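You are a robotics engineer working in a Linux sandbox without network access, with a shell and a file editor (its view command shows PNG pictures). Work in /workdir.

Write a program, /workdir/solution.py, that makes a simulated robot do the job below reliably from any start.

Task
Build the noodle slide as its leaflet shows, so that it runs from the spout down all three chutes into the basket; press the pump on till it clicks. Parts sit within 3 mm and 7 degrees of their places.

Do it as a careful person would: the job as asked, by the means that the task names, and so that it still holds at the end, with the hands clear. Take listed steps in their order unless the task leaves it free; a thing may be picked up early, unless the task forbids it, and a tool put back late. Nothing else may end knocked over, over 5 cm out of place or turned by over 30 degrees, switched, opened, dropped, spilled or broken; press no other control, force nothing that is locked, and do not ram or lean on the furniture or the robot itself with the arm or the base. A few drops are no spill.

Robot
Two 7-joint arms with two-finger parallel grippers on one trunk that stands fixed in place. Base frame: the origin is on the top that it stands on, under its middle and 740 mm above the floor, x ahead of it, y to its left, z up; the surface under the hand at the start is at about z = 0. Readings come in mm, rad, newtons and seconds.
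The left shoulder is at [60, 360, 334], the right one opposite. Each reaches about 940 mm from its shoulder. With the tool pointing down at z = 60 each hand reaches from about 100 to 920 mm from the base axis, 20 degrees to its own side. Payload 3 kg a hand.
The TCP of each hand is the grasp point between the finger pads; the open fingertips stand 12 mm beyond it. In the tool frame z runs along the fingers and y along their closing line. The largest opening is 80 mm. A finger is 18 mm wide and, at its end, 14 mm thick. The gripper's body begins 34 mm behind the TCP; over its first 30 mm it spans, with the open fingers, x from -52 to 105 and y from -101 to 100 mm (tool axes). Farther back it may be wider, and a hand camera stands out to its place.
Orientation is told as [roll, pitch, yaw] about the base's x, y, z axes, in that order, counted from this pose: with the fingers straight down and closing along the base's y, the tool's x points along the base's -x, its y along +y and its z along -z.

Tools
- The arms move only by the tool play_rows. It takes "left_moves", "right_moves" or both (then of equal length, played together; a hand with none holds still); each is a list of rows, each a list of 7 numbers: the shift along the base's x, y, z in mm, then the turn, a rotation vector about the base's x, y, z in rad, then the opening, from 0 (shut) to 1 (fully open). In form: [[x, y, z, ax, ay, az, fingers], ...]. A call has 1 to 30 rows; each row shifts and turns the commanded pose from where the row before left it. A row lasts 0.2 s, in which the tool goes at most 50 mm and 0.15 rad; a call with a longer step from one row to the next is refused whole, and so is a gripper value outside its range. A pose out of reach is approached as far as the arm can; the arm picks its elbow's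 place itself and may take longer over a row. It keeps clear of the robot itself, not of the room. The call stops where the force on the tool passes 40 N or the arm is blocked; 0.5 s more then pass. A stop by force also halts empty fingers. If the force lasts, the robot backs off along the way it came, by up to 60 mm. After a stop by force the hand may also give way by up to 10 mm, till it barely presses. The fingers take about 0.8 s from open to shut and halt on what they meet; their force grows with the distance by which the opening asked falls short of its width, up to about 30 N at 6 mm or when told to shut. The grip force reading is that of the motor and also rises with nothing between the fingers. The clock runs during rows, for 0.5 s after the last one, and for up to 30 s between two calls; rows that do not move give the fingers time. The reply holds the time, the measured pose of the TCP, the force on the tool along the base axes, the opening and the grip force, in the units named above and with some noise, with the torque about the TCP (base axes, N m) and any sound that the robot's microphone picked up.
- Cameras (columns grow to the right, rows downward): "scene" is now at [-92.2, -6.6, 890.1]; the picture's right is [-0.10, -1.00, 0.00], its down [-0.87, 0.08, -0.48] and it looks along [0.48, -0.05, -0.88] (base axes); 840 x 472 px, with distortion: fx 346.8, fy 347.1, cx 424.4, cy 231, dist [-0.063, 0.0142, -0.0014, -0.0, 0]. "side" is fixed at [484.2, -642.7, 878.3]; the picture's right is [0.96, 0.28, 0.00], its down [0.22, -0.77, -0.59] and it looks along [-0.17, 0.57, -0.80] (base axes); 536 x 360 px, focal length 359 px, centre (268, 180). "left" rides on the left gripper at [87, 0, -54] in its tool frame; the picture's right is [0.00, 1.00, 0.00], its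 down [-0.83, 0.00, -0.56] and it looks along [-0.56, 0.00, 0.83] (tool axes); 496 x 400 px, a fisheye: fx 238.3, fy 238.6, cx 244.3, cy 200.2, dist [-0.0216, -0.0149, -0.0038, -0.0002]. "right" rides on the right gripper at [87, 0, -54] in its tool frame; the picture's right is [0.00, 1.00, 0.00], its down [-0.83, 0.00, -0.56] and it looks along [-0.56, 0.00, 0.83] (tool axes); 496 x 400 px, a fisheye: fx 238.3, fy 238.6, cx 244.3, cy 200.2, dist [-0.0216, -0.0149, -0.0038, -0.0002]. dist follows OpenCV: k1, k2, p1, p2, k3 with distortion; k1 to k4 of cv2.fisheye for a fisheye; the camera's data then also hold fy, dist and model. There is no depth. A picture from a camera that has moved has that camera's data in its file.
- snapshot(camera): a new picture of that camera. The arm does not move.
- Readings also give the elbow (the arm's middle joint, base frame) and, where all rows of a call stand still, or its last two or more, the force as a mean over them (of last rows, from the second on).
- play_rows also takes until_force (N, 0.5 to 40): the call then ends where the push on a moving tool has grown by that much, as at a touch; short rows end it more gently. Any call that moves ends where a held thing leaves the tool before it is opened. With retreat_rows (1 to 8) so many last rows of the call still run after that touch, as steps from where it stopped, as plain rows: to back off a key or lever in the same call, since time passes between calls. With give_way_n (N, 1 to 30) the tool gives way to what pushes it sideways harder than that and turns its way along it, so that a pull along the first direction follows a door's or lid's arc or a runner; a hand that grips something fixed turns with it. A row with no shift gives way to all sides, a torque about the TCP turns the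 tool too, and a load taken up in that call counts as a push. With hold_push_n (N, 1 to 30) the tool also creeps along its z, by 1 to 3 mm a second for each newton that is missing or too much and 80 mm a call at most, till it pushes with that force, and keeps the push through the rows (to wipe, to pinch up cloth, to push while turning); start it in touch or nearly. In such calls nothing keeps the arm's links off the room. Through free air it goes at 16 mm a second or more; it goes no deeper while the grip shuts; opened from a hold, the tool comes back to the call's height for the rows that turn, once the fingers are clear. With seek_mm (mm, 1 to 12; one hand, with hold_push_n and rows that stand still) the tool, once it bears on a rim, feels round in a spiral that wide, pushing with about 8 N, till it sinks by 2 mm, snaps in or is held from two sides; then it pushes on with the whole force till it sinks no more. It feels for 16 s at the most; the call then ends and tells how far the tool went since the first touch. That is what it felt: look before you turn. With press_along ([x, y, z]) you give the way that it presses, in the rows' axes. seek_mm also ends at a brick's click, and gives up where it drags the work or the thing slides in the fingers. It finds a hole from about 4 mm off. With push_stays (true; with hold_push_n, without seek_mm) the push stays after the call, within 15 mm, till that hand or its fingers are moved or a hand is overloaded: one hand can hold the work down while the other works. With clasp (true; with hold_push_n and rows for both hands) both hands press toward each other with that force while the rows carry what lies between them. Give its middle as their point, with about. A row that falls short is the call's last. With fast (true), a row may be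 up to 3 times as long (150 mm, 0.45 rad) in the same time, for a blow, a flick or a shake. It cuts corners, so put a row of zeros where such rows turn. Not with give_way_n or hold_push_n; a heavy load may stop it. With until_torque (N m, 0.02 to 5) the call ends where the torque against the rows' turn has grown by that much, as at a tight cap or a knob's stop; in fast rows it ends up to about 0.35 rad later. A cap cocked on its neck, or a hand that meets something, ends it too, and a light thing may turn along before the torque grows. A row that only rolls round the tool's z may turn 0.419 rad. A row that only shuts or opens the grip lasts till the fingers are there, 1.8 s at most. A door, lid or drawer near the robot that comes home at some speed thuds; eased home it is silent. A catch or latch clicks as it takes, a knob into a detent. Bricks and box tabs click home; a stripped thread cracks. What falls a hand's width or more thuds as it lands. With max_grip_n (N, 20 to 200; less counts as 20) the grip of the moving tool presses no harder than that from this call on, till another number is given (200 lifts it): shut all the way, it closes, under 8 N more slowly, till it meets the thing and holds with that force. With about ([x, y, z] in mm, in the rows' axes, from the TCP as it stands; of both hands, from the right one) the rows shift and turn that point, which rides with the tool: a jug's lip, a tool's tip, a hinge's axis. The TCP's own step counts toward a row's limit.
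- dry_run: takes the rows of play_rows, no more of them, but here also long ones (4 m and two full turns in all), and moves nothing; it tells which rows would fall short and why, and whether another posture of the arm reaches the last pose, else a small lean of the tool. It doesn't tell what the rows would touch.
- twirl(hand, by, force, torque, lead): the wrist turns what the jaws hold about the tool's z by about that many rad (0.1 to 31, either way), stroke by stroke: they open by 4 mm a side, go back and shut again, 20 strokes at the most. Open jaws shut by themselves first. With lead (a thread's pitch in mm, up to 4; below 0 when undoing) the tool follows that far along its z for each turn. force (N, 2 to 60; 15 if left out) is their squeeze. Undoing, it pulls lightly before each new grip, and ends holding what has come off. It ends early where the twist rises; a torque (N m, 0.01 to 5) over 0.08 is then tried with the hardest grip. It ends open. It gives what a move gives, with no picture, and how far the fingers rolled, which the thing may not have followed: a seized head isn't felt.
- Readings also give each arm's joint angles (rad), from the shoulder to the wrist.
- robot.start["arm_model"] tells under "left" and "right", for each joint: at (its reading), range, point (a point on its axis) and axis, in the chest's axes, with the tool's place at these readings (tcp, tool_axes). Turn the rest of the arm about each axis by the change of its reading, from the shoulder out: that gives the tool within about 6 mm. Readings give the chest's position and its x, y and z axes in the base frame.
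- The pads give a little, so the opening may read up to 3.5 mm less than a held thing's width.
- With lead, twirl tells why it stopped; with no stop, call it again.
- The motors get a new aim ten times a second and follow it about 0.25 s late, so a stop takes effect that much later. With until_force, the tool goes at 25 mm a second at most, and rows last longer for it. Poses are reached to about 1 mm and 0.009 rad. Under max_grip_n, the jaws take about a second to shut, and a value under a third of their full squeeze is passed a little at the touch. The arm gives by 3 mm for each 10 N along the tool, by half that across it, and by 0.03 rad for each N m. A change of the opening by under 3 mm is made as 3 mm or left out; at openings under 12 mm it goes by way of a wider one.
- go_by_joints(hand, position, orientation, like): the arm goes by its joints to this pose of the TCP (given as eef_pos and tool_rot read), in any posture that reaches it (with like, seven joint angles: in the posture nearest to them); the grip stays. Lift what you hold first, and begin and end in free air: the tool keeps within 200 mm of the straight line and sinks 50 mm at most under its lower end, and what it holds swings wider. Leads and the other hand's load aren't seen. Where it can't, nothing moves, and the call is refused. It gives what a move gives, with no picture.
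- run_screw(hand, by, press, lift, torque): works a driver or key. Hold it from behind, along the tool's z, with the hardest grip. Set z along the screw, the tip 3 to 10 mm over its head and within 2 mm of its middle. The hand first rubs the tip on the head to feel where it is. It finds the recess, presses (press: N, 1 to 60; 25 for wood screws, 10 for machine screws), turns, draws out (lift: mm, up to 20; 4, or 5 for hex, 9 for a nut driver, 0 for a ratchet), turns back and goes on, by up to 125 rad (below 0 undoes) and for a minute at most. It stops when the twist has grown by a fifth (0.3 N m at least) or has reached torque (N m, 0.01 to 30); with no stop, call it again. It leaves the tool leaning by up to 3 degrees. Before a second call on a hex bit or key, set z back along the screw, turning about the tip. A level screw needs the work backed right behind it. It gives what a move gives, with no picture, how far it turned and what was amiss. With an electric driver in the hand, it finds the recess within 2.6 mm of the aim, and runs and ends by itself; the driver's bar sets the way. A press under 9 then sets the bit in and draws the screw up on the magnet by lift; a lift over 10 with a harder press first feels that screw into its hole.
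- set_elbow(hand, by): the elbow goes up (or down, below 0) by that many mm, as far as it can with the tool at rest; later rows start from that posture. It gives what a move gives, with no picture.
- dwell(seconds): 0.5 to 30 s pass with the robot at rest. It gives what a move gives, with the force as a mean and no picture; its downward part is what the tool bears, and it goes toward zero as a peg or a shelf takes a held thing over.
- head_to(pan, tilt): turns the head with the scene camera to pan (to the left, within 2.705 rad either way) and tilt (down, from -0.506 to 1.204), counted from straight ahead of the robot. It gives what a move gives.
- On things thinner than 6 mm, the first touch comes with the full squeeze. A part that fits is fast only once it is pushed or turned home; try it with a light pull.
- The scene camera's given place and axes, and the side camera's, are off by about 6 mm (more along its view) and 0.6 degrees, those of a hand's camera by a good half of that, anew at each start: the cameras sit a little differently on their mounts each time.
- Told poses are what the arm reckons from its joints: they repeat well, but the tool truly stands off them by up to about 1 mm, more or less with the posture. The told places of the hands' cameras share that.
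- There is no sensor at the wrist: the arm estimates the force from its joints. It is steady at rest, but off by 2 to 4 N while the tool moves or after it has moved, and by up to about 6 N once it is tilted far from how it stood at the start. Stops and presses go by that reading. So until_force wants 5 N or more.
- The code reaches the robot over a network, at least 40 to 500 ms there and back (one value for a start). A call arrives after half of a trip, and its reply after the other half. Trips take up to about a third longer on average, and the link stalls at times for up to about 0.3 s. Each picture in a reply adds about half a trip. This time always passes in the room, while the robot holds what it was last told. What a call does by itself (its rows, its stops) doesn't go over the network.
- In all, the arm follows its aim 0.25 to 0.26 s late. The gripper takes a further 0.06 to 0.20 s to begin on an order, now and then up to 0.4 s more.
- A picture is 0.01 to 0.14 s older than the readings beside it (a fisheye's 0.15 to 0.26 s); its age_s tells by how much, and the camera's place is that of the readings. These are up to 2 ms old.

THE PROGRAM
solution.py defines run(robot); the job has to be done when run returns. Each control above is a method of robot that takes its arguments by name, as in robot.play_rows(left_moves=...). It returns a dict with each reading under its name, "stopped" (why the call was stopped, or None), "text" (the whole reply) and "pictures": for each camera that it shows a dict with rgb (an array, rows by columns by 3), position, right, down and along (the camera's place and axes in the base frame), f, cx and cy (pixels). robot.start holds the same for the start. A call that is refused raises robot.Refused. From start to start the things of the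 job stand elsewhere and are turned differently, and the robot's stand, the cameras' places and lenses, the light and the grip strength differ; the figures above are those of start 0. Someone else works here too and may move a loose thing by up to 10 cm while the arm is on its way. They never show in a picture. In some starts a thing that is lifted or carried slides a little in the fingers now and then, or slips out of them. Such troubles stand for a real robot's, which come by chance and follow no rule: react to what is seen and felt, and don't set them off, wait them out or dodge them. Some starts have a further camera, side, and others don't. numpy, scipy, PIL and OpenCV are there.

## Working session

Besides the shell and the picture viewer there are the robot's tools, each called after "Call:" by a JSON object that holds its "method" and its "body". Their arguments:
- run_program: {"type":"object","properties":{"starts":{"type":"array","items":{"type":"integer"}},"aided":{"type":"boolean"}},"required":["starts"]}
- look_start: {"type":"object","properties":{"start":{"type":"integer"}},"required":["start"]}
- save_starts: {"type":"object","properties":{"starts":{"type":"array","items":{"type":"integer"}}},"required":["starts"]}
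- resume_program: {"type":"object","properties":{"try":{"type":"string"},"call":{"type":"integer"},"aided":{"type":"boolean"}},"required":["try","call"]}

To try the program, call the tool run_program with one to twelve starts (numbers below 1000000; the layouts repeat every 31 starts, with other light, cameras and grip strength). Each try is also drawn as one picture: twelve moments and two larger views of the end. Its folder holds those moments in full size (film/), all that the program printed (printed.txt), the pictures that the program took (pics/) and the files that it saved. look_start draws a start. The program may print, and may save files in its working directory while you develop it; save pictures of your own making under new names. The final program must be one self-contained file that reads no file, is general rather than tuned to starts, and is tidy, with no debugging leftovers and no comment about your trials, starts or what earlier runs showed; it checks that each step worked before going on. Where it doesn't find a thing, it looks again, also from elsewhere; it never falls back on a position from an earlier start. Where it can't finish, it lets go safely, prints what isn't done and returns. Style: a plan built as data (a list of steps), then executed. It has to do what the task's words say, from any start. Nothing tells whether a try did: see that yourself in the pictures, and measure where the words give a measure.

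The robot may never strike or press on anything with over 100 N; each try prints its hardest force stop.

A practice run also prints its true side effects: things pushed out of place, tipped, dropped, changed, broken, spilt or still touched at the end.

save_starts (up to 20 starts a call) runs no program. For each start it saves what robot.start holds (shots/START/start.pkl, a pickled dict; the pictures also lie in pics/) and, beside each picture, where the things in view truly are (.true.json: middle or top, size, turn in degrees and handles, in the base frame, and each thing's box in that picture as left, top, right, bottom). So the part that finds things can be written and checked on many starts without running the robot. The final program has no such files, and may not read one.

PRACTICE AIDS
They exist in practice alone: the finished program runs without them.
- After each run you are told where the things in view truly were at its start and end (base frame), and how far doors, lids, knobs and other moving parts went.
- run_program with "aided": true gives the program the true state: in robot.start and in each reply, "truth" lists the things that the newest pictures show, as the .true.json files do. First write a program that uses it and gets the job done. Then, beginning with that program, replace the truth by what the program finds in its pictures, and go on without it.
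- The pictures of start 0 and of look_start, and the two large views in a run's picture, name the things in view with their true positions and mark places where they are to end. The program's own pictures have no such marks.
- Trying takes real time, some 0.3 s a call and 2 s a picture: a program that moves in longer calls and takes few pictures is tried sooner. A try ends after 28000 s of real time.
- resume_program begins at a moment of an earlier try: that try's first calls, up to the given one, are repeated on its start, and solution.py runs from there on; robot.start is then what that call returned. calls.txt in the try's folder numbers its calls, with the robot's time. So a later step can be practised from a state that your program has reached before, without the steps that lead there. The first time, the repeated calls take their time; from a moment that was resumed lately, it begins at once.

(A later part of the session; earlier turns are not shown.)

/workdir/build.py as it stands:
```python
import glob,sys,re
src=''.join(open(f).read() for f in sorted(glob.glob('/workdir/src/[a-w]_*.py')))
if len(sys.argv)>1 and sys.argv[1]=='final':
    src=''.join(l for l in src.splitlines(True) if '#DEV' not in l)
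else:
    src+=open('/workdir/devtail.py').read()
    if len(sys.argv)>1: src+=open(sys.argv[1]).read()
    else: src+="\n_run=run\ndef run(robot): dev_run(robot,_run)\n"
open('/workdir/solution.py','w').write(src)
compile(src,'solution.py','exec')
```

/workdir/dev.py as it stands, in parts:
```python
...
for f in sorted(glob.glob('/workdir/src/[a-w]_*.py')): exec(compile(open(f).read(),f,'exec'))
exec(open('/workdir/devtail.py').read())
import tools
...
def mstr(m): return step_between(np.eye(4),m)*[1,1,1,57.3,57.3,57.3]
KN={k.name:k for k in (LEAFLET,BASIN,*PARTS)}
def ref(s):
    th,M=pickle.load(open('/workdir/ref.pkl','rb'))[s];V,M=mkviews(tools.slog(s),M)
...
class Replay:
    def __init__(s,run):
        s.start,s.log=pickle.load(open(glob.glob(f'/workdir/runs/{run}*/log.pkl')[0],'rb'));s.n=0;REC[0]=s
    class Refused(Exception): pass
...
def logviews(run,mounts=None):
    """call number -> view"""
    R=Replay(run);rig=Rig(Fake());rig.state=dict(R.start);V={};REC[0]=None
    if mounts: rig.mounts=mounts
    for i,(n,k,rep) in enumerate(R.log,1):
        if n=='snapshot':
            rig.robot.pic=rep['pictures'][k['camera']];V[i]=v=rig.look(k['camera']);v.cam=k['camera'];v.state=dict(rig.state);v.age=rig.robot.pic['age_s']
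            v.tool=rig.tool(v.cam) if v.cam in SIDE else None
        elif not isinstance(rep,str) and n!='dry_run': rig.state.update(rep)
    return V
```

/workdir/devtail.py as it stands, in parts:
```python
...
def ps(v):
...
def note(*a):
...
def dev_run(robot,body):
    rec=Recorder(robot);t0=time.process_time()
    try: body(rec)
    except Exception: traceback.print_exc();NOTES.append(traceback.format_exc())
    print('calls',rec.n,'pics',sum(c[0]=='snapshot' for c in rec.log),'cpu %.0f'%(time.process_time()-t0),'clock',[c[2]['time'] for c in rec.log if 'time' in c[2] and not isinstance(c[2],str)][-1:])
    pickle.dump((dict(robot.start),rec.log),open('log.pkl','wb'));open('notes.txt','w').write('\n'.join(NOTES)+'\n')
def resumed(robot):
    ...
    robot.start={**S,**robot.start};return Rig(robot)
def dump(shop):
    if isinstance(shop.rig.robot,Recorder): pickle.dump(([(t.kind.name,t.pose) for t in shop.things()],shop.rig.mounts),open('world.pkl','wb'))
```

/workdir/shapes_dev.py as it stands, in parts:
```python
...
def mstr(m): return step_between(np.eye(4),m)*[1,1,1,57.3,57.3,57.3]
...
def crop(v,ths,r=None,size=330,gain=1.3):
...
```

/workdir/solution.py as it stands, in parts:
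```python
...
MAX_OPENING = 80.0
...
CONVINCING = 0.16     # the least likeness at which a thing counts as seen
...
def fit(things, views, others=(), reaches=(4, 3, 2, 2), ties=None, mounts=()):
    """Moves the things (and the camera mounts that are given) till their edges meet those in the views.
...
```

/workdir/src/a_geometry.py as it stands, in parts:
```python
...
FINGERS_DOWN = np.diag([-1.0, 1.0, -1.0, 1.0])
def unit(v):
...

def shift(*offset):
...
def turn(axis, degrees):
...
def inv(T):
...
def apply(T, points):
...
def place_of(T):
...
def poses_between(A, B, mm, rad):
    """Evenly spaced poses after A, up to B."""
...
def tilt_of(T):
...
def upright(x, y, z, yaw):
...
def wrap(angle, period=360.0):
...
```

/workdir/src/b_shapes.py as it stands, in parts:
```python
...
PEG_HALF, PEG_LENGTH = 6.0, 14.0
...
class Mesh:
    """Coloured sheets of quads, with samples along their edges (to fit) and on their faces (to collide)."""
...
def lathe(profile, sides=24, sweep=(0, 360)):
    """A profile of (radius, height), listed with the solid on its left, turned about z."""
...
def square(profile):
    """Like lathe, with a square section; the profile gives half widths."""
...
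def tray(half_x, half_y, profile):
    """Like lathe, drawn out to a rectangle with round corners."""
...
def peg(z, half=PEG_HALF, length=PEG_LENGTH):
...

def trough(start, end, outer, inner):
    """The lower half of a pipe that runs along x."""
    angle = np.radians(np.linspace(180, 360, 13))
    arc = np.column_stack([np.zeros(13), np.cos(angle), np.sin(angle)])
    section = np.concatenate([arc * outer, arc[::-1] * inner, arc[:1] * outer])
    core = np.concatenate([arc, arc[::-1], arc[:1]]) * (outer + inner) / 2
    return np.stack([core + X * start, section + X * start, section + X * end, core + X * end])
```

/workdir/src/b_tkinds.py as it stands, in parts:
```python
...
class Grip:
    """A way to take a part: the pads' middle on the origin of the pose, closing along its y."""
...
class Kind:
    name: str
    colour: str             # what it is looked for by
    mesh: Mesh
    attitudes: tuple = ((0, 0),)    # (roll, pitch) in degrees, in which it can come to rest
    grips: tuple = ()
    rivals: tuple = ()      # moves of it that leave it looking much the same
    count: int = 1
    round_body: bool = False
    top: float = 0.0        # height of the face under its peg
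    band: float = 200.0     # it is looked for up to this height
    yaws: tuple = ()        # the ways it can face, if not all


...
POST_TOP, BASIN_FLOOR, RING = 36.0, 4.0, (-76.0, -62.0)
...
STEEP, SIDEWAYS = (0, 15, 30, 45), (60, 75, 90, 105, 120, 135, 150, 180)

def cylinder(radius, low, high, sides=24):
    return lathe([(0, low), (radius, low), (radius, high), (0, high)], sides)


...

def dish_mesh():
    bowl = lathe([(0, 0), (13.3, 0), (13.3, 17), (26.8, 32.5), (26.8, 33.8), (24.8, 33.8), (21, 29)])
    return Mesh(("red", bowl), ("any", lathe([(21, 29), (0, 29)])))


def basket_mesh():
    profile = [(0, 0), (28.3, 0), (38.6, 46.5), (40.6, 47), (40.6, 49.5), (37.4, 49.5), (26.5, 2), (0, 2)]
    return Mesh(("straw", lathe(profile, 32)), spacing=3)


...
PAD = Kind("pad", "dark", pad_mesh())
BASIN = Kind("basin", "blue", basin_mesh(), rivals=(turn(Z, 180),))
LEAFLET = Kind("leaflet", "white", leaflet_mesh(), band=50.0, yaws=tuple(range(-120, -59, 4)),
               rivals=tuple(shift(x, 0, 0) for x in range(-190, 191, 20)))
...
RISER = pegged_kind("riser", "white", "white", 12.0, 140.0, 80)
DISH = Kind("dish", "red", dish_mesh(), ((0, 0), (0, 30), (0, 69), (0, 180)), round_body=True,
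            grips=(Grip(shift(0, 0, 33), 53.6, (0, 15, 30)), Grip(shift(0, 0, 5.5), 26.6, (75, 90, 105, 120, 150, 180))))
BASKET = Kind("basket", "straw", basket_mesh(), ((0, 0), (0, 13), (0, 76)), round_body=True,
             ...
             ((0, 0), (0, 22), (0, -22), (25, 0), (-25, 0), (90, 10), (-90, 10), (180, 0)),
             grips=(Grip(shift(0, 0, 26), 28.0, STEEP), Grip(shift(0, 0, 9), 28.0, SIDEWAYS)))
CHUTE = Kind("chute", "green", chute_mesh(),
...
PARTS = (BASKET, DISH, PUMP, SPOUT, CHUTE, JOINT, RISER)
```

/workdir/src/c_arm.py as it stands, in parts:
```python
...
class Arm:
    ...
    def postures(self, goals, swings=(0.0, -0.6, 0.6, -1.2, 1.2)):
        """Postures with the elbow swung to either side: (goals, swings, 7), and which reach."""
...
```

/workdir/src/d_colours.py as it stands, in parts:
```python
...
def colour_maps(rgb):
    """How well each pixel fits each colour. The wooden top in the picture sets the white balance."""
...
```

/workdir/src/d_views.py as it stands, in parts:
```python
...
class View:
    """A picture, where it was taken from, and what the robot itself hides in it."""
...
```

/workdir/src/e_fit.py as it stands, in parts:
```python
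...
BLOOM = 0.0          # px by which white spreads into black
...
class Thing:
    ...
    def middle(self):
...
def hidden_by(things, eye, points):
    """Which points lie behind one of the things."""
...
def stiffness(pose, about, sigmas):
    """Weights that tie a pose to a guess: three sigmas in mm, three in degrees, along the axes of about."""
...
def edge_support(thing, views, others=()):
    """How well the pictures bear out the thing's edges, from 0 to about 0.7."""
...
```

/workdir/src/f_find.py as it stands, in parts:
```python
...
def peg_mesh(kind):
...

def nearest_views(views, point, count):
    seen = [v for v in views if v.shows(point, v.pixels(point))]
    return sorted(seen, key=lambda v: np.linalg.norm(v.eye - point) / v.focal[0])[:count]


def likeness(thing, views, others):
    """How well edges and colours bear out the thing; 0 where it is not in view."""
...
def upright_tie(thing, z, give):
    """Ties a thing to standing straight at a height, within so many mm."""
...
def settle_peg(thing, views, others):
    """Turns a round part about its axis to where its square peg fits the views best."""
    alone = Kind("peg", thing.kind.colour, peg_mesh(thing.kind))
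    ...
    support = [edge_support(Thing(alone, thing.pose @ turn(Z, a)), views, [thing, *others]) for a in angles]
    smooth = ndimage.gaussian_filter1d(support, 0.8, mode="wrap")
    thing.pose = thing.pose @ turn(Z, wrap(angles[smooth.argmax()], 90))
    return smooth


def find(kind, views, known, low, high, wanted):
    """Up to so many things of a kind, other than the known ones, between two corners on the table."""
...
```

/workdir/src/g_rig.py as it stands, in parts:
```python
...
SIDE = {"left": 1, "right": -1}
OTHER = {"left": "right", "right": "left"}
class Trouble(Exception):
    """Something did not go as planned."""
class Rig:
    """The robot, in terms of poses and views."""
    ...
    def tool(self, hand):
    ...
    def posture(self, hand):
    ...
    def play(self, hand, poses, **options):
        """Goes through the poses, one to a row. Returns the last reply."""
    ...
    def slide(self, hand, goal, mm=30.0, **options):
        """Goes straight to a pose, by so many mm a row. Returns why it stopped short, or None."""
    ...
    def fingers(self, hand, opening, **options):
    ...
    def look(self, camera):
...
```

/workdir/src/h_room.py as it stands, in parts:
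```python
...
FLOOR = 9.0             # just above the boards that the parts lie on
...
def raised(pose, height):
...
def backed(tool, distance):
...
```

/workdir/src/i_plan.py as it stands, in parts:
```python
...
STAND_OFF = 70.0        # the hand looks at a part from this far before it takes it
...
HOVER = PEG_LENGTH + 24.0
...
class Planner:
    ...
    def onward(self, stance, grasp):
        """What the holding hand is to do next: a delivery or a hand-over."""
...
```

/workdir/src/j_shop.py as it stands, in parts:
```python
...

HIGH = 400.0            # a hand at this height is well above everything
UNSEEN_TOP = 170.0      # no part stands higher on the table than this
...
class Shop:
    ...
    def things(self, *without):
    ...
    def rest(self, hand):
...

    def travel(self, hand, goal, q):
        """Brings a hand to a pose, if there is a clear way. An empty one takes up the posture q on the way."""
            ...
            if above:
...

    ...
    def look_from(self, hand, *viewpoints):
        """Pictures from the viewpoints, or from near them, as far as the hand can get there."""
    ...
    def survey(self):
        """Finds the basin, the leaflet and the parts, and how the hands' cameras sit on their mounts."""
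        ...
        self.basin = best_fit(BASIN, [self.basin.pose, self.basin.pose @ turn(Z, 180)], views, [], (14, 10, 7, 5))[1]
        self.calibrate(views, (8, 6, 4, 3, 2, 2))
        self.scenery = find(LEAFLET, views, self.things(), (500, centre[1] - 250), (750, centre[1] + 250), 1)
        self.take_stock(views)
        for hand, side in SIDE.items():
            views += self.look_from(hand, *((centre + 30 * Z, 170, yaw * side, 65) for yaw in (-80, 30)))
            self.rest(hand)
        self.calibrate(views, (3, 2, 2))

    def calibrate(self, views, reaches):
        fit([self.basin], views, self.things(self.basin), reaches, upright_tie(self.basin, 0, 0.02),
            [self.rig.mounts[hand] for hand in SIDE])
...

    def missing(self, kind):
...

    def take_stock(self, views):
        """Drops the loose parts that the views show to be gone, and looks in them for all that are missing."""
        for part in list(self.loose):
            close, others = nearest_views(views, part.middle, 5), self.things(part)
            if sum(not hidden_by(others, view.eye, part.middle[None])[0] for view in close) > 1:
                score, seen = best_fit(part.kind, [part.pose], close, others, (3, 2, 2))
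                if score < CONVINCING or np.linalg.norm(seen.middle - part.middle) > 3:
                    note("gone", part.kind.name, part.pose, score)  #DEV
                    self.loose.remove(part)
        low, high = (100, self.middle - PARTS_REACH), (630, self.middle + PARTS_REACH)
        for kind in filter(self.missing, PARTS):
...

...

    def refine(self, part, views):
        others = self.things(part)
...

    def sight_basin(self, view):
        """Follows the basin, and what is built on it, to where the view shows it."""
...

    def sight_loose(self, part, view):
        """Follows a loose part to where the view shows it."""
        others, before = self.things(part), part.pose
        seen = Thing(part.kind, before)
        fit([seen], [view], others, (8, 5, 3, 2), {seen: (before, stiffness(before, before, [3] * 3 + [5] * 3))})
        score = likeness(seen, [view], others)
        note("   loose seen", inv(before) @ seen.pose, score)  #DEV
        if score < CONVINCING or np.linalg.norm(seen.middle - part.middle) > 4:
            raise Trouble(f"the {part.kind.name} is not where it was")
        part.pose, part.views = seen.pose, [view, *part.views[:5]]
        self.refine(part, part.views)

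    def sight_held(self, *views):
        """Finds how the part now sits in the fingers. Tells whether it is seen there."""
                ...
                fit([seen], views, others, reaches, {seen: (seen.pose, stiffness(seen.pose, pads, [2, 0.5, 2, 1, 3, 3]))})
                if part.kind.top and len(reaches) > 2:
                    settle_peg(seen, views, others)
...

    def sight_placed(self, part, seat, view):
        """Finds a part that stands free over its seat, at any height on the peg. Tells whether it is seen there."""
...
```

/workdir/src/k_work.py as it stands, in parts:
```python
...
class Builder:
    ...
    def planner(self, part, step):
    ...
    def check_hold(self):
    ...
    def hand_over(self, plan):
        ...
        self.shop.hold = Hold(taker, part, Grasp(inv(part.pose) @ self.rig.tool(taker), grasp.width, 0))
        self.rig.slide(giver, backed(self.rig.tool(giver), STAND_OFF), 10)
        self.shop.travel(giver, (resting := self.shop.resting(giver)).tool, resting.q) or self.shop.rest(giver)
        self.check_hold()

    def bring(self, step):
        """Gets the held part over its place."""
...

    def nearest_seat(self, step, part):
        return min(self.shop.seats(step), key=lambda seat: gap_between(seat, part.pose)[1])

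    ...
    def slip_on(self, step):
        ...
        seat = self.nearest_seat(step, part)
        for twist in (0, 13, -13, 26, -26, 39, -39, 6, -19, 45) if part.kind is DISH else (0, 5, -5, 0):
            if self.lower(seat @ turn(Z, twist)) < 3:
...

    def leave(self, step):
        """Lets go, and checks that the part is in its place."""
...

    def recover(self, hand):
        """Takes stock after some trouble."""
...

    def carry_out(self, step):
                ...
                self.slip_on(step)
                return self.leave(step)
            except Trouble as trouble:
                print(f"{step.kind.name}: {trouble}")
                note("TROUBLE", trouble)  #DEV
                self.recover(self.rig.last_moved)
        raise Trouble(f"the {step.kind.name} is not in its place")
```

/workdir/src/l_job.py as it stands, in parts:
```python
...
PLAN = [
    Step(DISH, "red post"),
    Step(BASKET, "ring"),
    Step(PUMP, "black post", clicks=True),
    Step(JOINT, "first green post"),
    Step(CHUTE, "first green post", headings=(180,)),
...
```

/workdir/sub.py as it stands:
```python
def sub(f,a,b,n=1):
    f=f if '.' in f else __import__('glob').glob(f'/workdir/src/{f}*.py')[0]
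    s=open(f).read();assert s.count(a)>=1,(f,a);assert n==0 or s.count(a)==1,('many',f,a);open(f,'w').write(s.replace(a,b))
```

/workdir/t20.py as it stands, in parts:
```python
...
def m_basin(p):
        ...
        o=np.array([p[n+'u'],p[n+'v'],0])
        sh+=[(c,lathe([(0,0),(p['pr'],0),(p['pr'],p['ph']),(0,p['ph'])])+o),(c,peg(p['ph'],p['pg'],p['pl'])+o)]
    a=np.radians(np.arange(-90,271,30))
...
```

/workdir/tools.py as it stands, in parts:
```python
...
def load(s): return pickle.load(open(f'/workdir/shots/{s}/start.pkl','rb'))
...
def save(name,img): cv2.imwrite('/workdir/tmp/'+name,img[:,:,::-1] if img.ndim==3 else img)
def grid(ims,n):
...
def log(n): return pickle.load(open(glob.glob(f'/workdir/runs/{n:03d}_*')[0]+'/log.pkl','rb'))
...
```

```bash
cd /workdir && export OMP_NUM_THREADS=1 OPENBLAS_NUM_THREADS=1 && python - <<'E'
from sub import sub
import pickle
sub('e_fit','BLOOM = 0.0           # px by which white spreads into black\n','')
sub('e_fit','''    inner, outer = (rgb[row, best + k].sum(axis=1) + 30 for k in (2, 8))
    offset += BLOOM * (outer - inner) / (outer + inner)
''','')
sub('e_fit','''    slope = np.linalg.norm(rgb[:, 5:-3] - rgb[:, 3:-5], axis=2)
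    contrast = slope / (rgb[:, 4:-4].mean(axis=2) + 40)
    light = rgb ** 2.2 / 255
    slope = np.linalg.norm(light[:, 5:-3] - light[:, 3:-5], axis=2)
''','''    light = rgb ** GAMMA / 255
    slope = np.linalg.norm(light[:, 5:-3] - light[:, 3:-5], axis=2)
    contrast = np.linalg.norm(rgb[:, 5:-3] - rgb[:, 3:-5], axis=2) / (rgb[:, 4:-4].mean(axis=2) + 40)
''')
sub('e_fit','DEBUG = False','GAMMA = 2.2           # blur is even only in linear light\nDEBUG = False')
sub('b_tkinds','[9.73, 0, 7.07]','[9.8, 0, 7.07]');sub('b_tkinds','outline + 9.24 * Y, 0 * outline + 9.24 * Y]) + 1.49 * Z','outline + 9.2 * Y, 0 * outline + 9.2 * Y]) + 1.33 * Z')
sub('b_tkinds','tray(123.8, 98.5, [(0, 0), (7.5, 0), (11, 34.2), (8.6, 34.2), (5.1, BASIN_FLOOR)])','tray(123.65, 98.25, [(0, 0), (8, 0), (11, 34.3), (8.8, 34.3), (5.8, BASIN_FLOOR)])')
sub('b_tkinds','cylinder(15.35, 0','cylinder(15.45, 0')
sub('b_tkinds','shift(0, 0, 41.5)','shift(0, 0, 42.3)')
sub('b_tkinds','''lathe([(0, -87.4), (19.5, -87.4), (19.5, -85), (0, -85)], 12, (-90, 90))''','''lathe([(0, -87.5), (19.5, -87.5), (19.5, -85.5), (0, -85.5)], 12, (-90, 90))''')
sub('b_tkinds','trough(-87.4, 87.6, 20.1, 16.9)','trough(-87.5, 87.4, 20.0, 16.9)')
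sub('b_tkinds','cylinder(12.8, 0, 22.5)','cylinder(12.7, 0, 23)')
sub('b_tkinds','''    nozzle = lathe([(0, 12), (5.8, 12), (5.8, 29), (3, 32.5), (0, 32.5)], 12) + [43, 0, 0]
    return Mesh(("yellow", cylinder(14, 0, 35.6)), ("yellow", nozzle),
                ("yellow", apply(shift(0, 0, 27.5) @ turn(Y, 90), cylinder(6, 10, 43, 12))))''','''    nozzle = lathe([(0, 12.7), (5.6, 12.7), (5.6, 28.5), (3, 32), (0, 32)], 12) + [42.3, 0, 0]
    return Mesh(("yellow", cylinder(13.6, 0, 35.7)), ("yellow", nozzle),
                ("yellow", apply(shift(0, 0, 28.2) @ turn(Y, 90), cylinder(5.5, 10, 42, 12))))''')
sub('b_tkinds','''    bowl = lathe([(0, 0), (13.3, 0), (13.3, 17), (26.8, 32.5), (26.8, 33.8), (24.8, 33.8), (21, 29)])
    return Mesh(("red", bowl), ("any", lathe([(21, 29), (0, 29)])))''','''    bowl = lathe([(0, 0), (13.9, 0), (13.9, 15.1), (26.5, 34.5), (21, 28.9)])
    return Mesh(("red", bowl), ("any", lathe([(21, 28.9), (0, 28.9)])), ("any", socket()))''')
sub('b_tkinds','''[(0, 0), (28.3, 0), (38.6, 46.5), (40.6, 47), (40.6, 49.5), (37.4, 49.5), (26.5, 2), (0, 2)]''','''[(0, 0), (29, 0), (37.5, 47), (41, 50.5), (37.5, 49.5), (26.5, 2), (0, 2)]''')
sub('b_tkinds','''Mesh((colour, cylinder(radius, 0, height)), (peg_colour, peg(height))), grips=grips,
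                rivals=(end_for_end,), round_body=True, top=height, **more)''','''mesh, grips=grips, rivals=(end_for_end,), round_body=True, top=height, **more)''')
sub('b_tkinds','''    end_for_end =''','''    mesh = Mesh((colour, cylinder(radius, 0, height)), (peg_colour, peg(height)), ("any", socket()))
    end_for_end =''')
sub('b_tkinds','"pale", 14.8, 42.0','"pale", 15.05, 42.0')
sub('b_shapes','''def peg(z, half=PEG_HALF, length=PEG_LENGTH):
    return square([(half, z), (half, z + length - 1.5), (half - 1.5, z + length), (0, z + length)])
''','''def peg(z):
    return square([(6, z), (6, z + PEG_LENGTH - 1.5), (4.5, z + PEG_LENGTH), (0, z + PEG_LENGTH)])


def socket():
    """The mouth of the socket in a part's foot."""
    return square([(0, -0.05), (6.4, -0.05), (6.4, 0.05)])
''')
sub('b_shapes','PEG_HALF, PEG_LENGTH = 6.0, 14.0','PEG_LENGTH = 14.0')
sub('f_find','''def peg_mesh(kind):
    return Mesh(("any", peg(kind.top)), spacing=1.5)''','''def square_ends(kind):
    """A round part's socket and peg, which alone tell how it is turned."""
    sheets = [("any", socket())] + [("any", peg(kind.top))] * bool(kind.top)
    return Kind("ends", "any", Mesh(*sheets, spacing=1.5))''')
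sub('f_find','''    """Turns a round part about its axis to where its square peg fits the views best."""
    alone = Kind("peg", thing.kind.colour, peg_mesh(thing.kind))
    angles = np.arange(0, 90, 5)
    support = [edge_support(Thing(alone, thing.pose @ turn(Z, a)), views, [thing, *others]) for a in angles]
''','''    """Turns a round part about its axis to where its peg and socket fit the views best. Tells how well they do."""
    ends, angles = square_ends(thing.kind), np.arange(0, 90, 5)
    support = [edge_support(Thing(ends, thing.pose @ turn(Z, a)), views, [thing, *others]) for a in angles]
''')
sub('f_find','    return smooth\n','    return smooth.max()\n')
R=pickle.load(open('ref.pkl','rb'));C=pickle.load(open('cal2.pkl','rb'))[0]
for s,(th,M) in C.items(): R[s]=([('basin' if n=='x' else n,p) for n,p in th],M)
pickle.dump(R,open('ref.pkl','wb'))
E
cat t9.py; cat > t25.py <<'E'
from shapes_dev import *
M=pickle.load(open('ref.pkl','rb'))[11][1]
V=logviews('013_start11',M)
a=Thing(DISH,upright(237,-197,8,0));b=Thing(DISH,shift(358.6,39.5,38)@turn(X,180))
va=nearest_views([V[k] for k in V if k<68],a.middle,7);fit([a],va,[],(3,2,2));print(ps(a.pose))
for k in(69,85):
    t=Thing(DISH,a.pose);fit([t],[V[k]],[],(3,2,2),{t:(t.pose,stiffness(t.pose,t.pose,[3]*3+[5]*3))});print(ps(t.pose),likeness(t,[V[k]],[]))
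for k in(91,93):
    c=Thing(DISH,V[k].tool@shift(0,0,2)@FINGERS_DOWN@shift(0,0,-34));fit([c],[V[k]],[],(5,3,2,2),{c:(c.pose,stiffness(c.pose,c.pose,[2,.5,2,1,3,3]))})
    print(mstr(inv(V[k].tool@FINGERS_DOWN)@c.pose),likeness(c,[V[k]],[]))
print(ps(V[101].tool))
fit([b],[V[122],V[116],V[114]],[],(3,2,2));print(settle_peg(b,[V[122]],[]));fit([b],[V[122]],[],(2,2));print(ps(b.pose))
save('a.png',grid([crop(V[69],[a]),crop(V[93],[c]),crop(V[122],[b])],3))
E
python t25.py
```

```text
from dev import *
import dev
dev.DEBUG=len(sys.argv)>2
def err(t,T):
    o=min((o for o in T if o.kind is t.kind),key=lambda o:np.linalg.norm(o.middle-t.middle),default=t)
    a=np.degrees(np.arccos(np.clip(o.pose[:3,2]@t.pose[:3,2],-1,1))) if t.kind.round_body else gap_between(o.pose,t.pose)[1]
    return np.linalg.norm(o.middle-t.middle),a
for s in (eval(sys.argv[1]) if len(sys.argv)>1 else tools.SURVEYS):
    T=ref(s)[0];V,M=mkviews(tools.slog(s));t0=time.process_time()
    B=find(BASIN,V[:1],[],(200,-250),(520,450),1)
    if not B: print(s,'no basin');continue
    b=B[0];line='%d basin0 %.1f/%.1f'%(s,*err(b,T))
    b=best_fit(BASIN,[b.pose,b.pose@turn(Z,180)],V[1:],[],(14,10,7,5))[1];line+=' %.1f/%.1f'%err(b,T)
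    fit([b],V,reaches=(8,6,4,3,2,2),ties=upright_tie(b,0,.02),mounts=[M['left'],M['right'],M['scene']]);line+=' %.1f/%.1f'%err(b,T)
    known=[b];y=b.pose[1,3]
    for K in(LEAFLET,*PARTS):
        F=find(K,V,known,(110,y-560) if K is not LEAFLET else (500,y-250),(620,y+560) if K is not LEAFLET else (750,y+250),K.count)
        if K is LEAFLET and F: F=[best_fit(K,[F[0].pose@shift(d,0,0) for d in range(-180,181,20)],nearest_views(V,F[0].middle,7),known,(12,8,5,3))[1]]
        sc=[likeness(t,nearest_views(V,t.middle,7),known) for t in F];known+=F
        E=[err(t,T) for t in F]
        line+=' | %s %s%.2f %.1f/%.0f'%(K.name[:3],'' if len(F)==K.count else 'MISSING%d '%(K.count-len(F)),min(sc,default=0),max([e[0] for e in E],default=0),max([e[1] for e in E],default=0))
    print(line,'t%.0f'%(time.process_time()-t0))
(238.4 -196.0 7.7 y-0.5 t3.7)
(237.2 -194.8 11.0 y-1.5 t1.1) 0.36246399761721615
(236.7 -194.1 10.9 y0.5 t3.1) 0.28090569285947925
[ -2.75  -0.11 -34.27  -0.22   1.67   0.2 ] 0.24507716223226247
[ -2.22  -0.09 -34.68   0.07   0.76   0.29] 0.2433970141200093
(373.0 121.6 86.7 y-103.4 t2.3)
[0. 0. 0. 0. 0. 0. 0. 0. 0. 0. 0. 0. 0. 0. 0. 0. 0. 0.]
(357.0 40.3 41.4 y-178.4 t0.8)Traceback (most recent call last):
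  File "<stdin>", line 3, in <module>
  File "/workdir/sub.py", line 3, in sub
    s=open(f).read();assert s.count(a)>=1,(f,a);assert n==0 or s.count(a)==1,('many',f,a);open(f,'w').write(s.replace(a,b))
                            ^^^^^^^^^^^^^
AssertionError: ('/workdir/src/e_fit.py', 'BLOOM = 0.0           # px by which white spreads into black\n')
```

View /workdir/tmp/a.png

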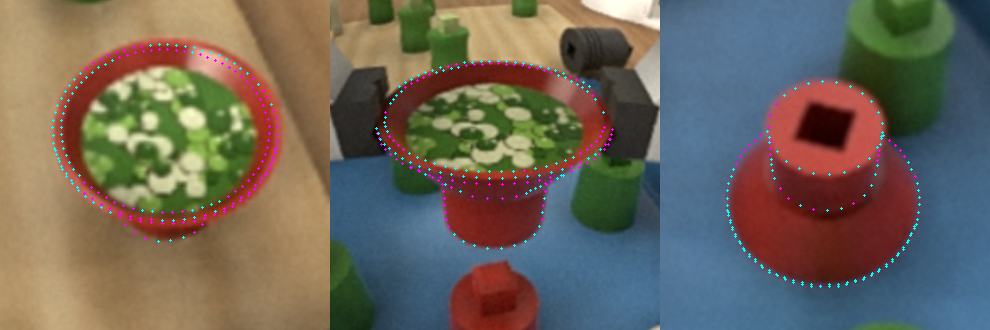

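```bash
cd /workdir && export OMP_NUM_THREADS=1 OPENBLAS_NUM_THREADS=1 && cat > sub.py <<'E'
def sub(f,a,b,n=1):
    f=f if '.' in f else __import__('glob').glob(f'/workdir/src/{f}*.py')[0]
    s=open(f).read()
    if s.count(a)<1 or (n and s.count(a)>1): print('!!! SUB FAILED',s.count(a),f,repr(a[:70]));return
    open(f,'w').write(s.replace(a,b))
def redef(f,start,end,new):
    """replaces from the text start up to (not including) the text end"""
    f=f if '.' in f else __import__('glob').glob(f'/workdir/src/{f}*.py')[0]
    s=open(f).read();i=s.find(start);j=s.find(end,i+1) if end else len(s)
    if i<0 or j<0: print('!!! REDEF FAILED',f,start,end);return
    open(f,'w').write(s[:i]+new+s[j:])
E
sed -i '/^BLOOM/d' src/e_fit.py; python - <<'E'
from sub import *
import pickle
sub('e_fit','''    inner, outer = (rgb[row, best + k].sum(axis=1) + 30 for k in (2, 8))
    offset += BLOOM * (outer - inner) / (outer + inner)
''','')
redef('e_fit','    slope = np.linalg.norm(rgb[','    drop =','''    light = rgb ** GAMMA / 255
    slope = np.linalg.norm(light[:, 5:-3] - light[:, 3:-5], axis=2)
    contrast = np.linalg.norm(rgb[:, 5:-3] - rgb[:, 3:-5], axis=2) / (rgb[:, 4:-4].mean(axis=2) + 40)
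''')
sub('e_fit','DEBUG = False','GAMMA = 2.2           # blur is even only in linear light\nDEBUG = False')
sub('b_tkinds','[9.73, 0, 7.07]','[9.8, 0, 7.07]');sub('b_tkinds','outline + 9.24 * Y, 0 * outline + 9.24 * Y]) + 1.49 * Z','outline + 9.2 * Y, 0 * outline + 9.2 * Y]) + 1.33 * Z')
sub('b_tkinds','tray(123.8, 98.5, [(0, 0), (7.5, 0), (11, 34.2), (8.6, 34.2), (5.1, BASIN_FLOOR)])','tray(123.65, 98.25, [(0, 0), (8, 0), (11, 34.3), (8.8, 34.3), (5.8, BASIN_FLOOR)])')
sub('b_tkinds','cylinder(15.35, 0','cylinder(15.45, 0')
sub('b_tkinds','shift(0, 0, 41.5)','shift(0, 0, 42.3)')
sub('b_tkinds','(0, -87.4), (19.5, -87.4), (19.5, -85), (0, -85)','(0, -87.5), (19.5, -87.5), (19.5, -85.5), (0, -85.5)')
sub('b_tkinds','trough(-87.4, 87.6, 20.1, 16.9)','trough(-87.5, 87.4, 20.0, 16.9)')
sub('b_tkinds','cylinder(12.8, 0, 22.5)','cylinder(12.7, 0, 23)')
redef('b_tkinds','    nozzle = lathe','\n\ndef dish_mesh','''    nozzle = lathe([(0, 12.7), (5.6, 12.7), (5.6, 28.5), (3, 32), (0, 32)], 12) + [42.3, 0, 0]
    return Mesh(("yellow", cylinder(13.6, 0, 35.7)), ("yellow", nozzle),
                ("yellow", apply(shift(0, 0, 28.2) @ turn(Y, 90), cylinder(5.5, 10, 42, 12))))
''')
redef('b_tkinds','    bowl = lathe','\n\ndef basket_mesh','''    bowl = lathe([(0, 0), (13.9, 0), (13.9, 15.1), (26.5, 34.5), (21, 28.9)])
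    return Mesh(("red", bowl), ("any", lathe([(21, 28.9), (0, 28.9)])), ("any", socket()))
''')
sub('b_tkinds','(28.3, 0), (38.6, 46.5), (40.6, 47), (40.6, 49.5), (37.4, 49.5),','(29, 0), (37.5, 47), (41, 50.5), (37.5, 49.5),')
redef('b_tkinds','    end_for_end =','\n\nPAD =','''    mesh = Mesh((colour, cylinder(radius, 0, height)), (peg_colour, peg(height)), ("any", socket()))
    end_for_end = shift(0, 0, height) @ turn(X, 180)
    return Kind(name, colour, mesh, grips=grips, rivals=(end_for_end,), round_body=True, top=height, **more)
''')
sub('b_tkinds','"pale", 14.8, 42.0','"pale", 15.05, 42.0')
redef('b_shapes','def peg(z','\n\ndef trough','''def peg(z):
    return square([(6, z), (6, z + PEG_LENGTH - 1.5), (4.5, z + PEG_LENGTH), (0, z + PEG_LENGTH)])


def socket():
    """The mouth of the socket in a part's foot."""
    return square([(0, -0.05), (6.4, -0.05), (6.4, 0.05)])
''')
sub('b_shapes','PEG_HALF, PEG_LENGTH = 6.0, 14.0','PEG_LENGTH = 14.0')
redef('f_find','def peg_mesh','\n\ndef nearest_views','''def square_ends(kind):
    """A round part's socket and peg, which alone tell how it is turned."""
    sheets = [("any", socket())] + [("any", peg(kind.top))] * bool(kind.top)
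    return Kind("ends", "any", Mesh(*sheets, spacing=1.5))
''')
redef('f_find','    """Turns a round part','    smooth =','''    """Turns a round part about its axis to where its peg and socket fit the views best. Tells how well they do."""
    ends, angles = square_ends(thing.kind), np.arange(0, 90, 5)
    support = [edge_support(Thing(ends, thing.pose @ turn(Z, a)), views, [thing, *others]) for a in angles]
''')
sub('f_find','    return smooth\n','    return smooth.max()\n')
R=pickle.load(open('ref.pkl','rb'));C=pickle.load(open('cal2.pkl','rb'))[0]
for s,(th,M) in C.items(): R[s]=([('basin' if n=='x' else n,p) for n,p in th],M)
pickle.dump(R,open('ref.pkl','wb'))
sub('t20.py',"peg(p['ph'],p['pg'],p['pl'])","peg(p['ph'])")
E
python t25.py
```

```text
(238.1 -196.5 6.9 y-0.3 t2.7)
(237.1 -195.5 10.9 y-1.6 t1.0) 0.5274488672906787
(235.8 -195.4 9.5 y-0.6 t3.5) 0.40743314117586965
[ -0.91  -0.15 -35.51  -1.02   1.38   0.03] 0.4394782681136792
[ -0.27  -0.02 -36.01   0.15  -0.42   0.32] 0.419359787837972
(373.0 121.6 86.7 y-103.4 t2.3)
0.3315185684899523
(357.9 40.1 40.6 y139.5 t0.1)
```

View /workdir/tmp/a.png

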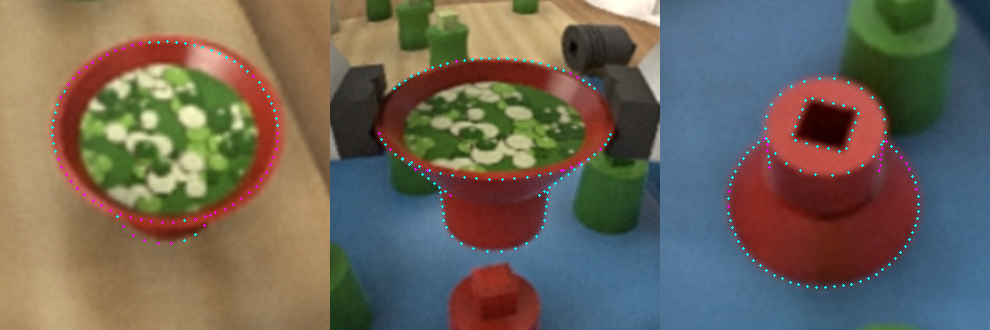

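```bash
cd /workdir && export OMP_NUM_THREADS=1 OPENBLAS_NUM_THREADS=1 && python - <<'E'
from sub import *
sub('b_tkinds','(26.5, 34.5)','(26.9, 34.3)')
sub('b_tkinds','''    round_body: bool = False
''','''    round_body: bool = False
    keyed: bool = False     # round, but for a square socket
''')
sub('b_tkinds','round_body=True, top=height','round_body=True, keyed=True, top=height')
sub('b_tkinds','''(0, 69), (0, 180)), round_body=True,''','''(0, 69), (0, 180)), round_body=True, keyed=True,''')
sub('b_tkinds','Grip(shift(0, 0, 33), 53.6','Grip(shift(0, 0, 33.5), 53.6')
sub('b_tkinds','Grip(shift(0, 0, 5.5), 26.6','Grip(shift(0, 0, 5.5), 27.8')
sub('b_tkinds','shift(0, 0, 26), 28.0, STEEP), Grip(shift(0, 0, 9), 28.0','shift(0, 0, 26), 27.6, STEEP), Grip(shift(0, 0, 9), 27.6')
sub('f_find','''    thing.pose = thing.pose @ turn(Z, wrap(angles[smooth.argmax()], 90))
''','''    if smooth.max() > 0.08:
        thing.pose = thing.pose @ turn(Z, wrap(angles[smooth.argmax()], 90))
''')
redef('j_shop','    def take_stock','        low, high','''    def take_stock(self, views):
        """Drops the loose parts that the views show to be gone, and looks in them for all that are missing."""
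        for part in list(self.loose):
            others = self.things(part)
            open_views = [view for view in views if not hidden_by(others, view.eye, part.middle[None])[0]]
            close = nearest_views(open_views, part.middle, 4)
            if len(close) > 1 and self.sight(part, close, 0.4, 1)[0] < 0.8 * CONVINCING:
                note("gone", part.kind.name, part.pose)  #DEV
                self.loose.remove(part)
''')
redef('j_shop','    def refine','    def sight_basin','''    def sight(self, part, views, mm, degrees, reaches=(3, 2, 2)):
        """The pose near the known one that fits the views, as (likeness, pose)."""
        seen, others = Thing(part.kind, part.pose), self.things(part)
        fit([seen], views, others, reaches, {seen: (part.pose, stiffness(part.pose, part.pose, [mm] * 3 + [degrees] * 3))})
        return likeness(seen, views, others), seen.pose

    def refine(self, part, views):
        """Fits a loose part to all views of it, and stands it straight where they allow that."""
        others = self.things(part)
        fit([part], views, others, (3, 2))
        if part.kind.keyed:
            settle_peg(part, views, others)
        fit([part], views, others, (2, 2))
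        level = min(LEVELS, key=lambda z: abs(z - part.pose[2, 3]))
        if tilt_of(part.pose) < 7 and abs(level - part.pose[2, 3]) < 2.5:
            straight = Thing(part.kind, part.pose)
            fit([straight], views, others, (3, 2, 2), upright_tie(straight, level, 0.15))
            if likeness(straight, views, others) > 0.85 * likeness(part, views, others):
                part.pose = straight.pose
        note(part.kind.name, part.pose, likeness(part, views, others))  #DEV

''')
redef('j_shop','    def sight_loose','    def sight_held','''    def sight_loose(self, part, view):
        """Checks that a loose part is still where it was, and adds the view to those of it."""
        score, pose = self.sight(part, [view], 1, 3, (6, 4, 3, 2))
        aside = np.cross(apply(pose, part.kind.mesh.middle) - part.middle, unit(part.middle - view.eye))
        note("   loose seen", inv(part.pose) @ pose, score, np.linalg.norm(aside))  #DEV
        if score < CONVINCING or np.linalg.norm(aside) > 2.5:
            self.loose.remove(part)
            raise Trouble(f"the {part.kind.name} is not where it was")
        part.views = [view, *part.views[:5]]
        self.refine(part, part.views)

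''')
sub('j_shop','if part.kind.top and len(reaches) > 2:','if part.kind.keyed and len(reaches) > 2:')
sub('j_shop','HIGH = 400.0 ','LEVELS = (0.0, BASIN_FLOOR, 8.0)    # what a part can stand on: the table, the basin, a board\nHIGH = 400.0 ')
sub('j_shop','''        for hand, side in SIDE.items():
            views += self.look_from(hand, *((centre + 30 * Z, 170, yaw * side, 65) for yaw in (-80, 30)))
            self.rest(hand)
        self.calibrate(views, (3, 2, 2))
''','''        self.calibrate(views, (3, 2, 2))
''')
sub('j_shop','upright_tie(self.basin, 0, 0.02)','upright_tie(self.basin, 0.2, 0.1)')
sub('j_shop','(8, 6, 4, 3, 2, 2))','(12, 9, 7, 5, 4, 3, 2, 2))')

redef('k_work','    def bring','    def nearest_seat','''    def find_socket(self):
        """Shows the held part's foot to the other hand's camera, to learn how its socket is turned."""
        shop, hold = self.shop, self.shop.hold
        hand, viewer, side = hold.hand, OTHER[hold.hand], SIDE[hold.hand]
        shop.rest(viewer)
        for x, lean in ((430, 30), (360, 15), (480, 40)):
            room, stance = shop.room(hand), shop.stance(hand)
            shown = shift(x, np.clip(shop.middle, -100, 100) + 60 * side, 330) @ turn(X, -lean * side)
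            tools = [shown @ turn(Z, yaw) @ hold.grasp.tool for yaw in range(0, 360, 45)]
            options = [(cost, tool, q) for tool in tools for cost, q in room.postures(tool, stance.opening, stance.q)[:1]]
            if any(shop.travel(hand, tool, q) for _, tool, q in sorted(options, key=lambda entry: entry[0])):
                views = shop.look_from(viewer, (place_of(shown), 150, 65 * side, -25))
                seen = views and shop.sight_held(self.rig.look(hand), *views)
                shop.withdraw(viewer)
                note("   socket", seen and settle_peg(Thing(hold.part.kind, hold.part.pose), views, []))  #DEV
                if seen and settle_peg(Thing(hold.part.kind, hold.part.pose), views, []) > CONVINCING:
                    return
        raise Trouble(f"the {hold.part.kind.name}'s socket is not to be seen")

    def bring(self, step):
        """Gets the held part over its place."""
        turn_known = step.kind.top or not step.kind.keyed
        for _ in range(5):
            hold = self.shop.hold
            plan = self.planner(hold.part, step).onward(self.shop.stance(hold.hand), hold.grasp)
            if plan is None:
                break
            if isinstance(plan, HandOver):
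                note("hand over", plan.meeting @ hold.grasp.tool, plan.meeting @ plan.taker.grasp.tool)  #DEV
                self.hand_over(plan)
            elif not turn_known:
                self.find_socket()
                turn_known = True
            else:
                note("deliver", hold.hand, plan.seat @ hold.grasp.tool)  #DEV
                self.travel(hold.hand, raised(plan.seat @ hold.grasp.tool, HOVER), plan.q)
                return self.shop.sight_basin(self.check_hold())
        raise Trouble(f"the {step.kind.name} can't be brought to its place")

''')
sub('k_work','(0, 13, -13, 26, -26, 39, -39, 6, -19, 45) if part.kind is DISH else (0, 5, -5, 0)','(0, 5, -5, 0)')
sub('k_work','''        self.rig.slide(giver, backed(self.rig.tool(giver), STAND_OFF), 10)
        self.shop.travel(giver, (resting := self.shop.resting(giver)).tool, resting.q) or self.shop.rest(giver)
''','''        self.shop.withdraw(giver)
''')
sub('j_shop','''    def travel(self''','''    def withdraw(self, hand):
        """Takes an empty hand from near the other one back to its resting place."""
        self.rig.slide(hand, backed(self.rig.tool(hand), STAND_OFF), 10)
        resting = self.resting(hand)
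        if not self.travel(hand, resting.tool, resting.q):
            self.rest(hand)

    def travel(self''')
sub('k_work','''    def recover(''','''    def press_home(self, part):
        """Presses on the part's peg with shut fingers till it clicks."""
        shop, rig = self.shop, self.rig
        tip = part.pose @ shift(0, 0, part.kind.top + PEG_LENGTH + 9)
        options = []
        for hand, yaw in itertools.product(SIDE, range(0, 360, 30)):
            above = raised(tip @ turn(Z, yaw) @ FINGERS_DOWN, 30)
            options += [(cost, hand, above, q) for cost, q in shop.room(hand, other=shop.resting(OTHER[hand])).postures(above, 0, rig.posture(hand))[:1]]
        _, hand, above, q = min(options, key=lambda entry: entry[0])
        shop.rest(OTHER[hand])
        self.travel(hand, above, q)
        rig.fingers(hand, 0)
        for force in (5, 10, 10, 10):
            reply = rig.play(hand, poses_between(rig.tool(hand), raised(above, -50), 2, 0.1), until_force=force)
            note("   pressed", rig.tool(hand)[2, 3] - tip[2, 3], rig.force(hand), reply["text"][-200:] if "click" in reply["text"] else "")  #DEV
            if "click" in reply["text"]:
                break
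        rig.slide(hand, raised(above, 30), 10)
        rig.fingers(hand, MAX_OPENING)
        shop.sight_placed(Thing(part.kind, part.pose), part.pose, rig.look(hand))

    def recover(''')
sub('k_work','''                return self.leave(step)
''','''                self.leave(step)
                if step.clicks:
                    self.press_home(self.shop.stacks[step.site][-1])
                return
''')
redef('l_job','def run(',None,'''def build(shop, steps):
    builder = Builder(shop)
    while steps:
        dump(shop)  #DEV
        note("STEP", steps[0].kind.name, steps[0].site)  #DEV
        builder.carry_out(steps[0])
        steps.pop(0)


def run(robot):
    shop, steps = Shop(Rig(robot)), list(PLAN)
    try:
        shop.survey()
        build(shop, steps)
    except Trouble as trouble:
        print("Giving up:", trouble)
        print("Not done:", ", ".join(f"{step.kind.name} ({step.site})" for step in steps))
    for hand in SIDE:
        shop.rest(hand)
''')
redef('devtail.py','def dump(',None,'''STATES={};RAW={};KN={k.name:k for k in (LEAFLET,BASIN,PAD,*PARTS)}
def dump(shop):
    if not isinstance(shop.rig.robot,Recorder): return
    def th(t):
        for v in t.views:
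            if id(v) not in RAW:
                d={k:x for k,x in v.__dict__.items() if k not in('colours','mount')};d['rgb']=v.rgb.astype('u1');d['pads']=[]
                d['cam']=[c for c,m in shop.rig.mounts.items() if m is v.mount][0];RAW[id(v)]=d;KEEP.append(v)
        return t.kind.name,t.pose.copy(),[id(v) for v in t.views]
    STATES[REC[0].n]=dict(basin=th(shop.basin),scenery=[th(t) for t in shop.scenery],loose=[th(t) for t in shop.loose],
        stacks={k:[th(t) for t in v] for k,v in shop.stacks.items()},mounts={k:m.copy() for k,m in shop.rig.mounts.items()},asked=dict(shop.rig.asked),state={k:v for k,v in shop.rig.state.items() if k!='pictures'})
KEEP=[]
def restore(rig,run,n=None):
    import glob
    S,raw=pickle.load(open(glob.glob(f'/workdir/runs/{run}*/states.pkl')[0],'rb'));S=S[n or min(S)];shop=Shop(rig);V={}
    for c in rig.mounts: rig.mounts[c][:]=S['mounts'][c]
    def view(i):
        if i not in V:
            v=V[i]=View.__new__(View);v.__dict__.update(raw[i]);v.rgb=v.rgb.astype('f4');v.colours=colour_maps(v.rgb);v.mount=rig.mounts[v.cam]
        return V[i]
    def th(t): return Thing(KN[t[0]],t[1],[view(i) for i in t[2]])
    shop.basin=th(S['basin']);shop.scenery=[th(t) for t in S['scenery']];shop.loose=[th(t) for t in S['loose']]
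    shop.stacks={k:[th(t) for t in v] for k,v in S['stacks'].items()};rig.asked=S['asked'];shop.floor=FLOOR;shop.saved=S
    return shop
def resume(robot,run,n,steps=None):
    def body(rec):
        rec.n=n;shop=restore(resumed(rec),run,n)
        try: build(shop,steps or PLAN[len(shop.built):])
        except Trouble as t: print('Giving up:',t)
        for h in SIDE: shop.rest(h)
    dev_run(robot,body)
''')
sub('devtail.py',"    pickle.dump((dict(robot.start),rec.log),open('log.pkl','wb'));","    pickle.dump((STATES,RAW),open('states.pkl','wb'));pickle.dump((dict(robot.start),rec.log,rec.n-len(rec.log)),open('log.pkl','wb'));")
sub('dev.py',"s.start,s.log=pickle.load(open(glob.glob(f'/workdir/runs/{run}*/log.pkl')[0],'rb'));s.n=0","s.start,s.log,s.n0=(*pickle.load(open(glob.glob(f'/workdir/runs/{run}*/log.pkl')[0],'rb')),0)[:3];s.n=0")
sub('dev.py',"enumerate(R.log,1)","enumerate(R.log,1+R.n0)")
sub('dev.py',"KN={k.name:k for k in (LEAFLET,BASIN,*PARTS)}\n","")
E
python build.py; df -h /workdir | tail -1; du -sh runs
```

```text
/dev/vda        252G  2.0G   80G   3% /
424M	runs
```

Call:
{"method": "run_program", "body": {"starts": [11]}}

```text
start 11: the program ran to its end; ended at 193 s after 90 calls; force stops 1, the hardest at 40 N; side effects: somen basket is still touched; picture: runs/014_start11/film.png
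truly, at the start (base frame, mm): noodle slide basin middle [366.0, 94.0, 25.0], turned -88.0 degrees; bamboo joint middle [239.0, -292.0, 36.0], turned 21.0 degrees; bamboo chute middle [207.0, 434.0, 32.0], turned -13.0 degrees; bamboo joint middle [463.0, -224.0, 36.0], turned -139.0 degrees; bamboo joint middle [351.0, -114.0, 36.0], turned -74.0 degrees; bamboo chute middle [341.0, 374.0, 32.0], turned -92.0 degrees; bamboo joint middle [369.0, -199.0, 36.0], turned 19.0 degrees; bamboo joint middle [352.0, -321.0, 36.0], turned 5.0 degrees; bamboo joint middle [400.0, -320.0, 36.0], turned 163.0 degrees; bamboo chute middle [490.0, 474.0, 32.0], turned -76.0 degrees; noodle basket middle [477.0, -124.0, 33.0], turned -98.0 degrees; spring onion dish middle [238.0, -197.0, 25.0], turned 121.0 degrees; riser pipe middle [457.0, -300.0, 85.0], turned -91.0 degrees; water spout middle [252.0, 279.0, 26.0], turned 8.0 degrees; water pump middle [225.0, -120.0, 28.0], turned -169.0 degrees; noodle slide leaflet middle [662.0, 6.0, 133.0], turned -88.0 degrees
truly, at the end (base frame, mm): noodle slide basin middle [365.0, 94.0, 25.0], turned -88.0 degrees; bamboo joint middle [239.0, -292.0, 36.0], turned 21.0 degrees; bamboo chute middle [207.0, 434.0, 32.0], turned -13.0 degrees; bamboo joint middle [463.0, -224.0, 36.0], turned -139.0 degrees; bamboo joint middle [351.0, -114.0, 36.0], turned -74.0 degrees; bamboo chute middle [341.0, 374.0, 32.0], turned -92.0 degrees; bamboo joint middle [370.0, -199.0, 36.0], turned 19.0 degrees; bamboo joint middle [352.0, -321.0, 36.0], turned 5.0 degrees; bamboo joint middle [400.0, -320.0, 36.0], turned 163.0 degrees; bamboo chute middle [490.0, 474.0, 32.0], turned -76.0 degrees; noodle basket middle [379.0, -419.0,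 424.0], turned 104.0 degrees; spring onion dish middle [372.0, 124.0, 53.0], turned -178.0 degrees; riser pipe middle [457.0, -300.0, 85.0], turned -91.0 degrees; water spout middle [252.0, 279.0, 26.0], turned 8.0 degrees; water pump middle [225.0, -124.0, 28.0], turned -82.0 degrees
basket: the basket is not in the fingers as it should be
Giving up: held
Not done: basket (ring), pump (black post), joint (first green post), chute (first green post), joint (second green post), joint (second green post), chute (second green post), joint (third green post), joint (third green post), joint (third green post), chute (third green post), riser (black post), spout (black post)
calls 90 pics 24 cpu 29 clock [192.5]
```

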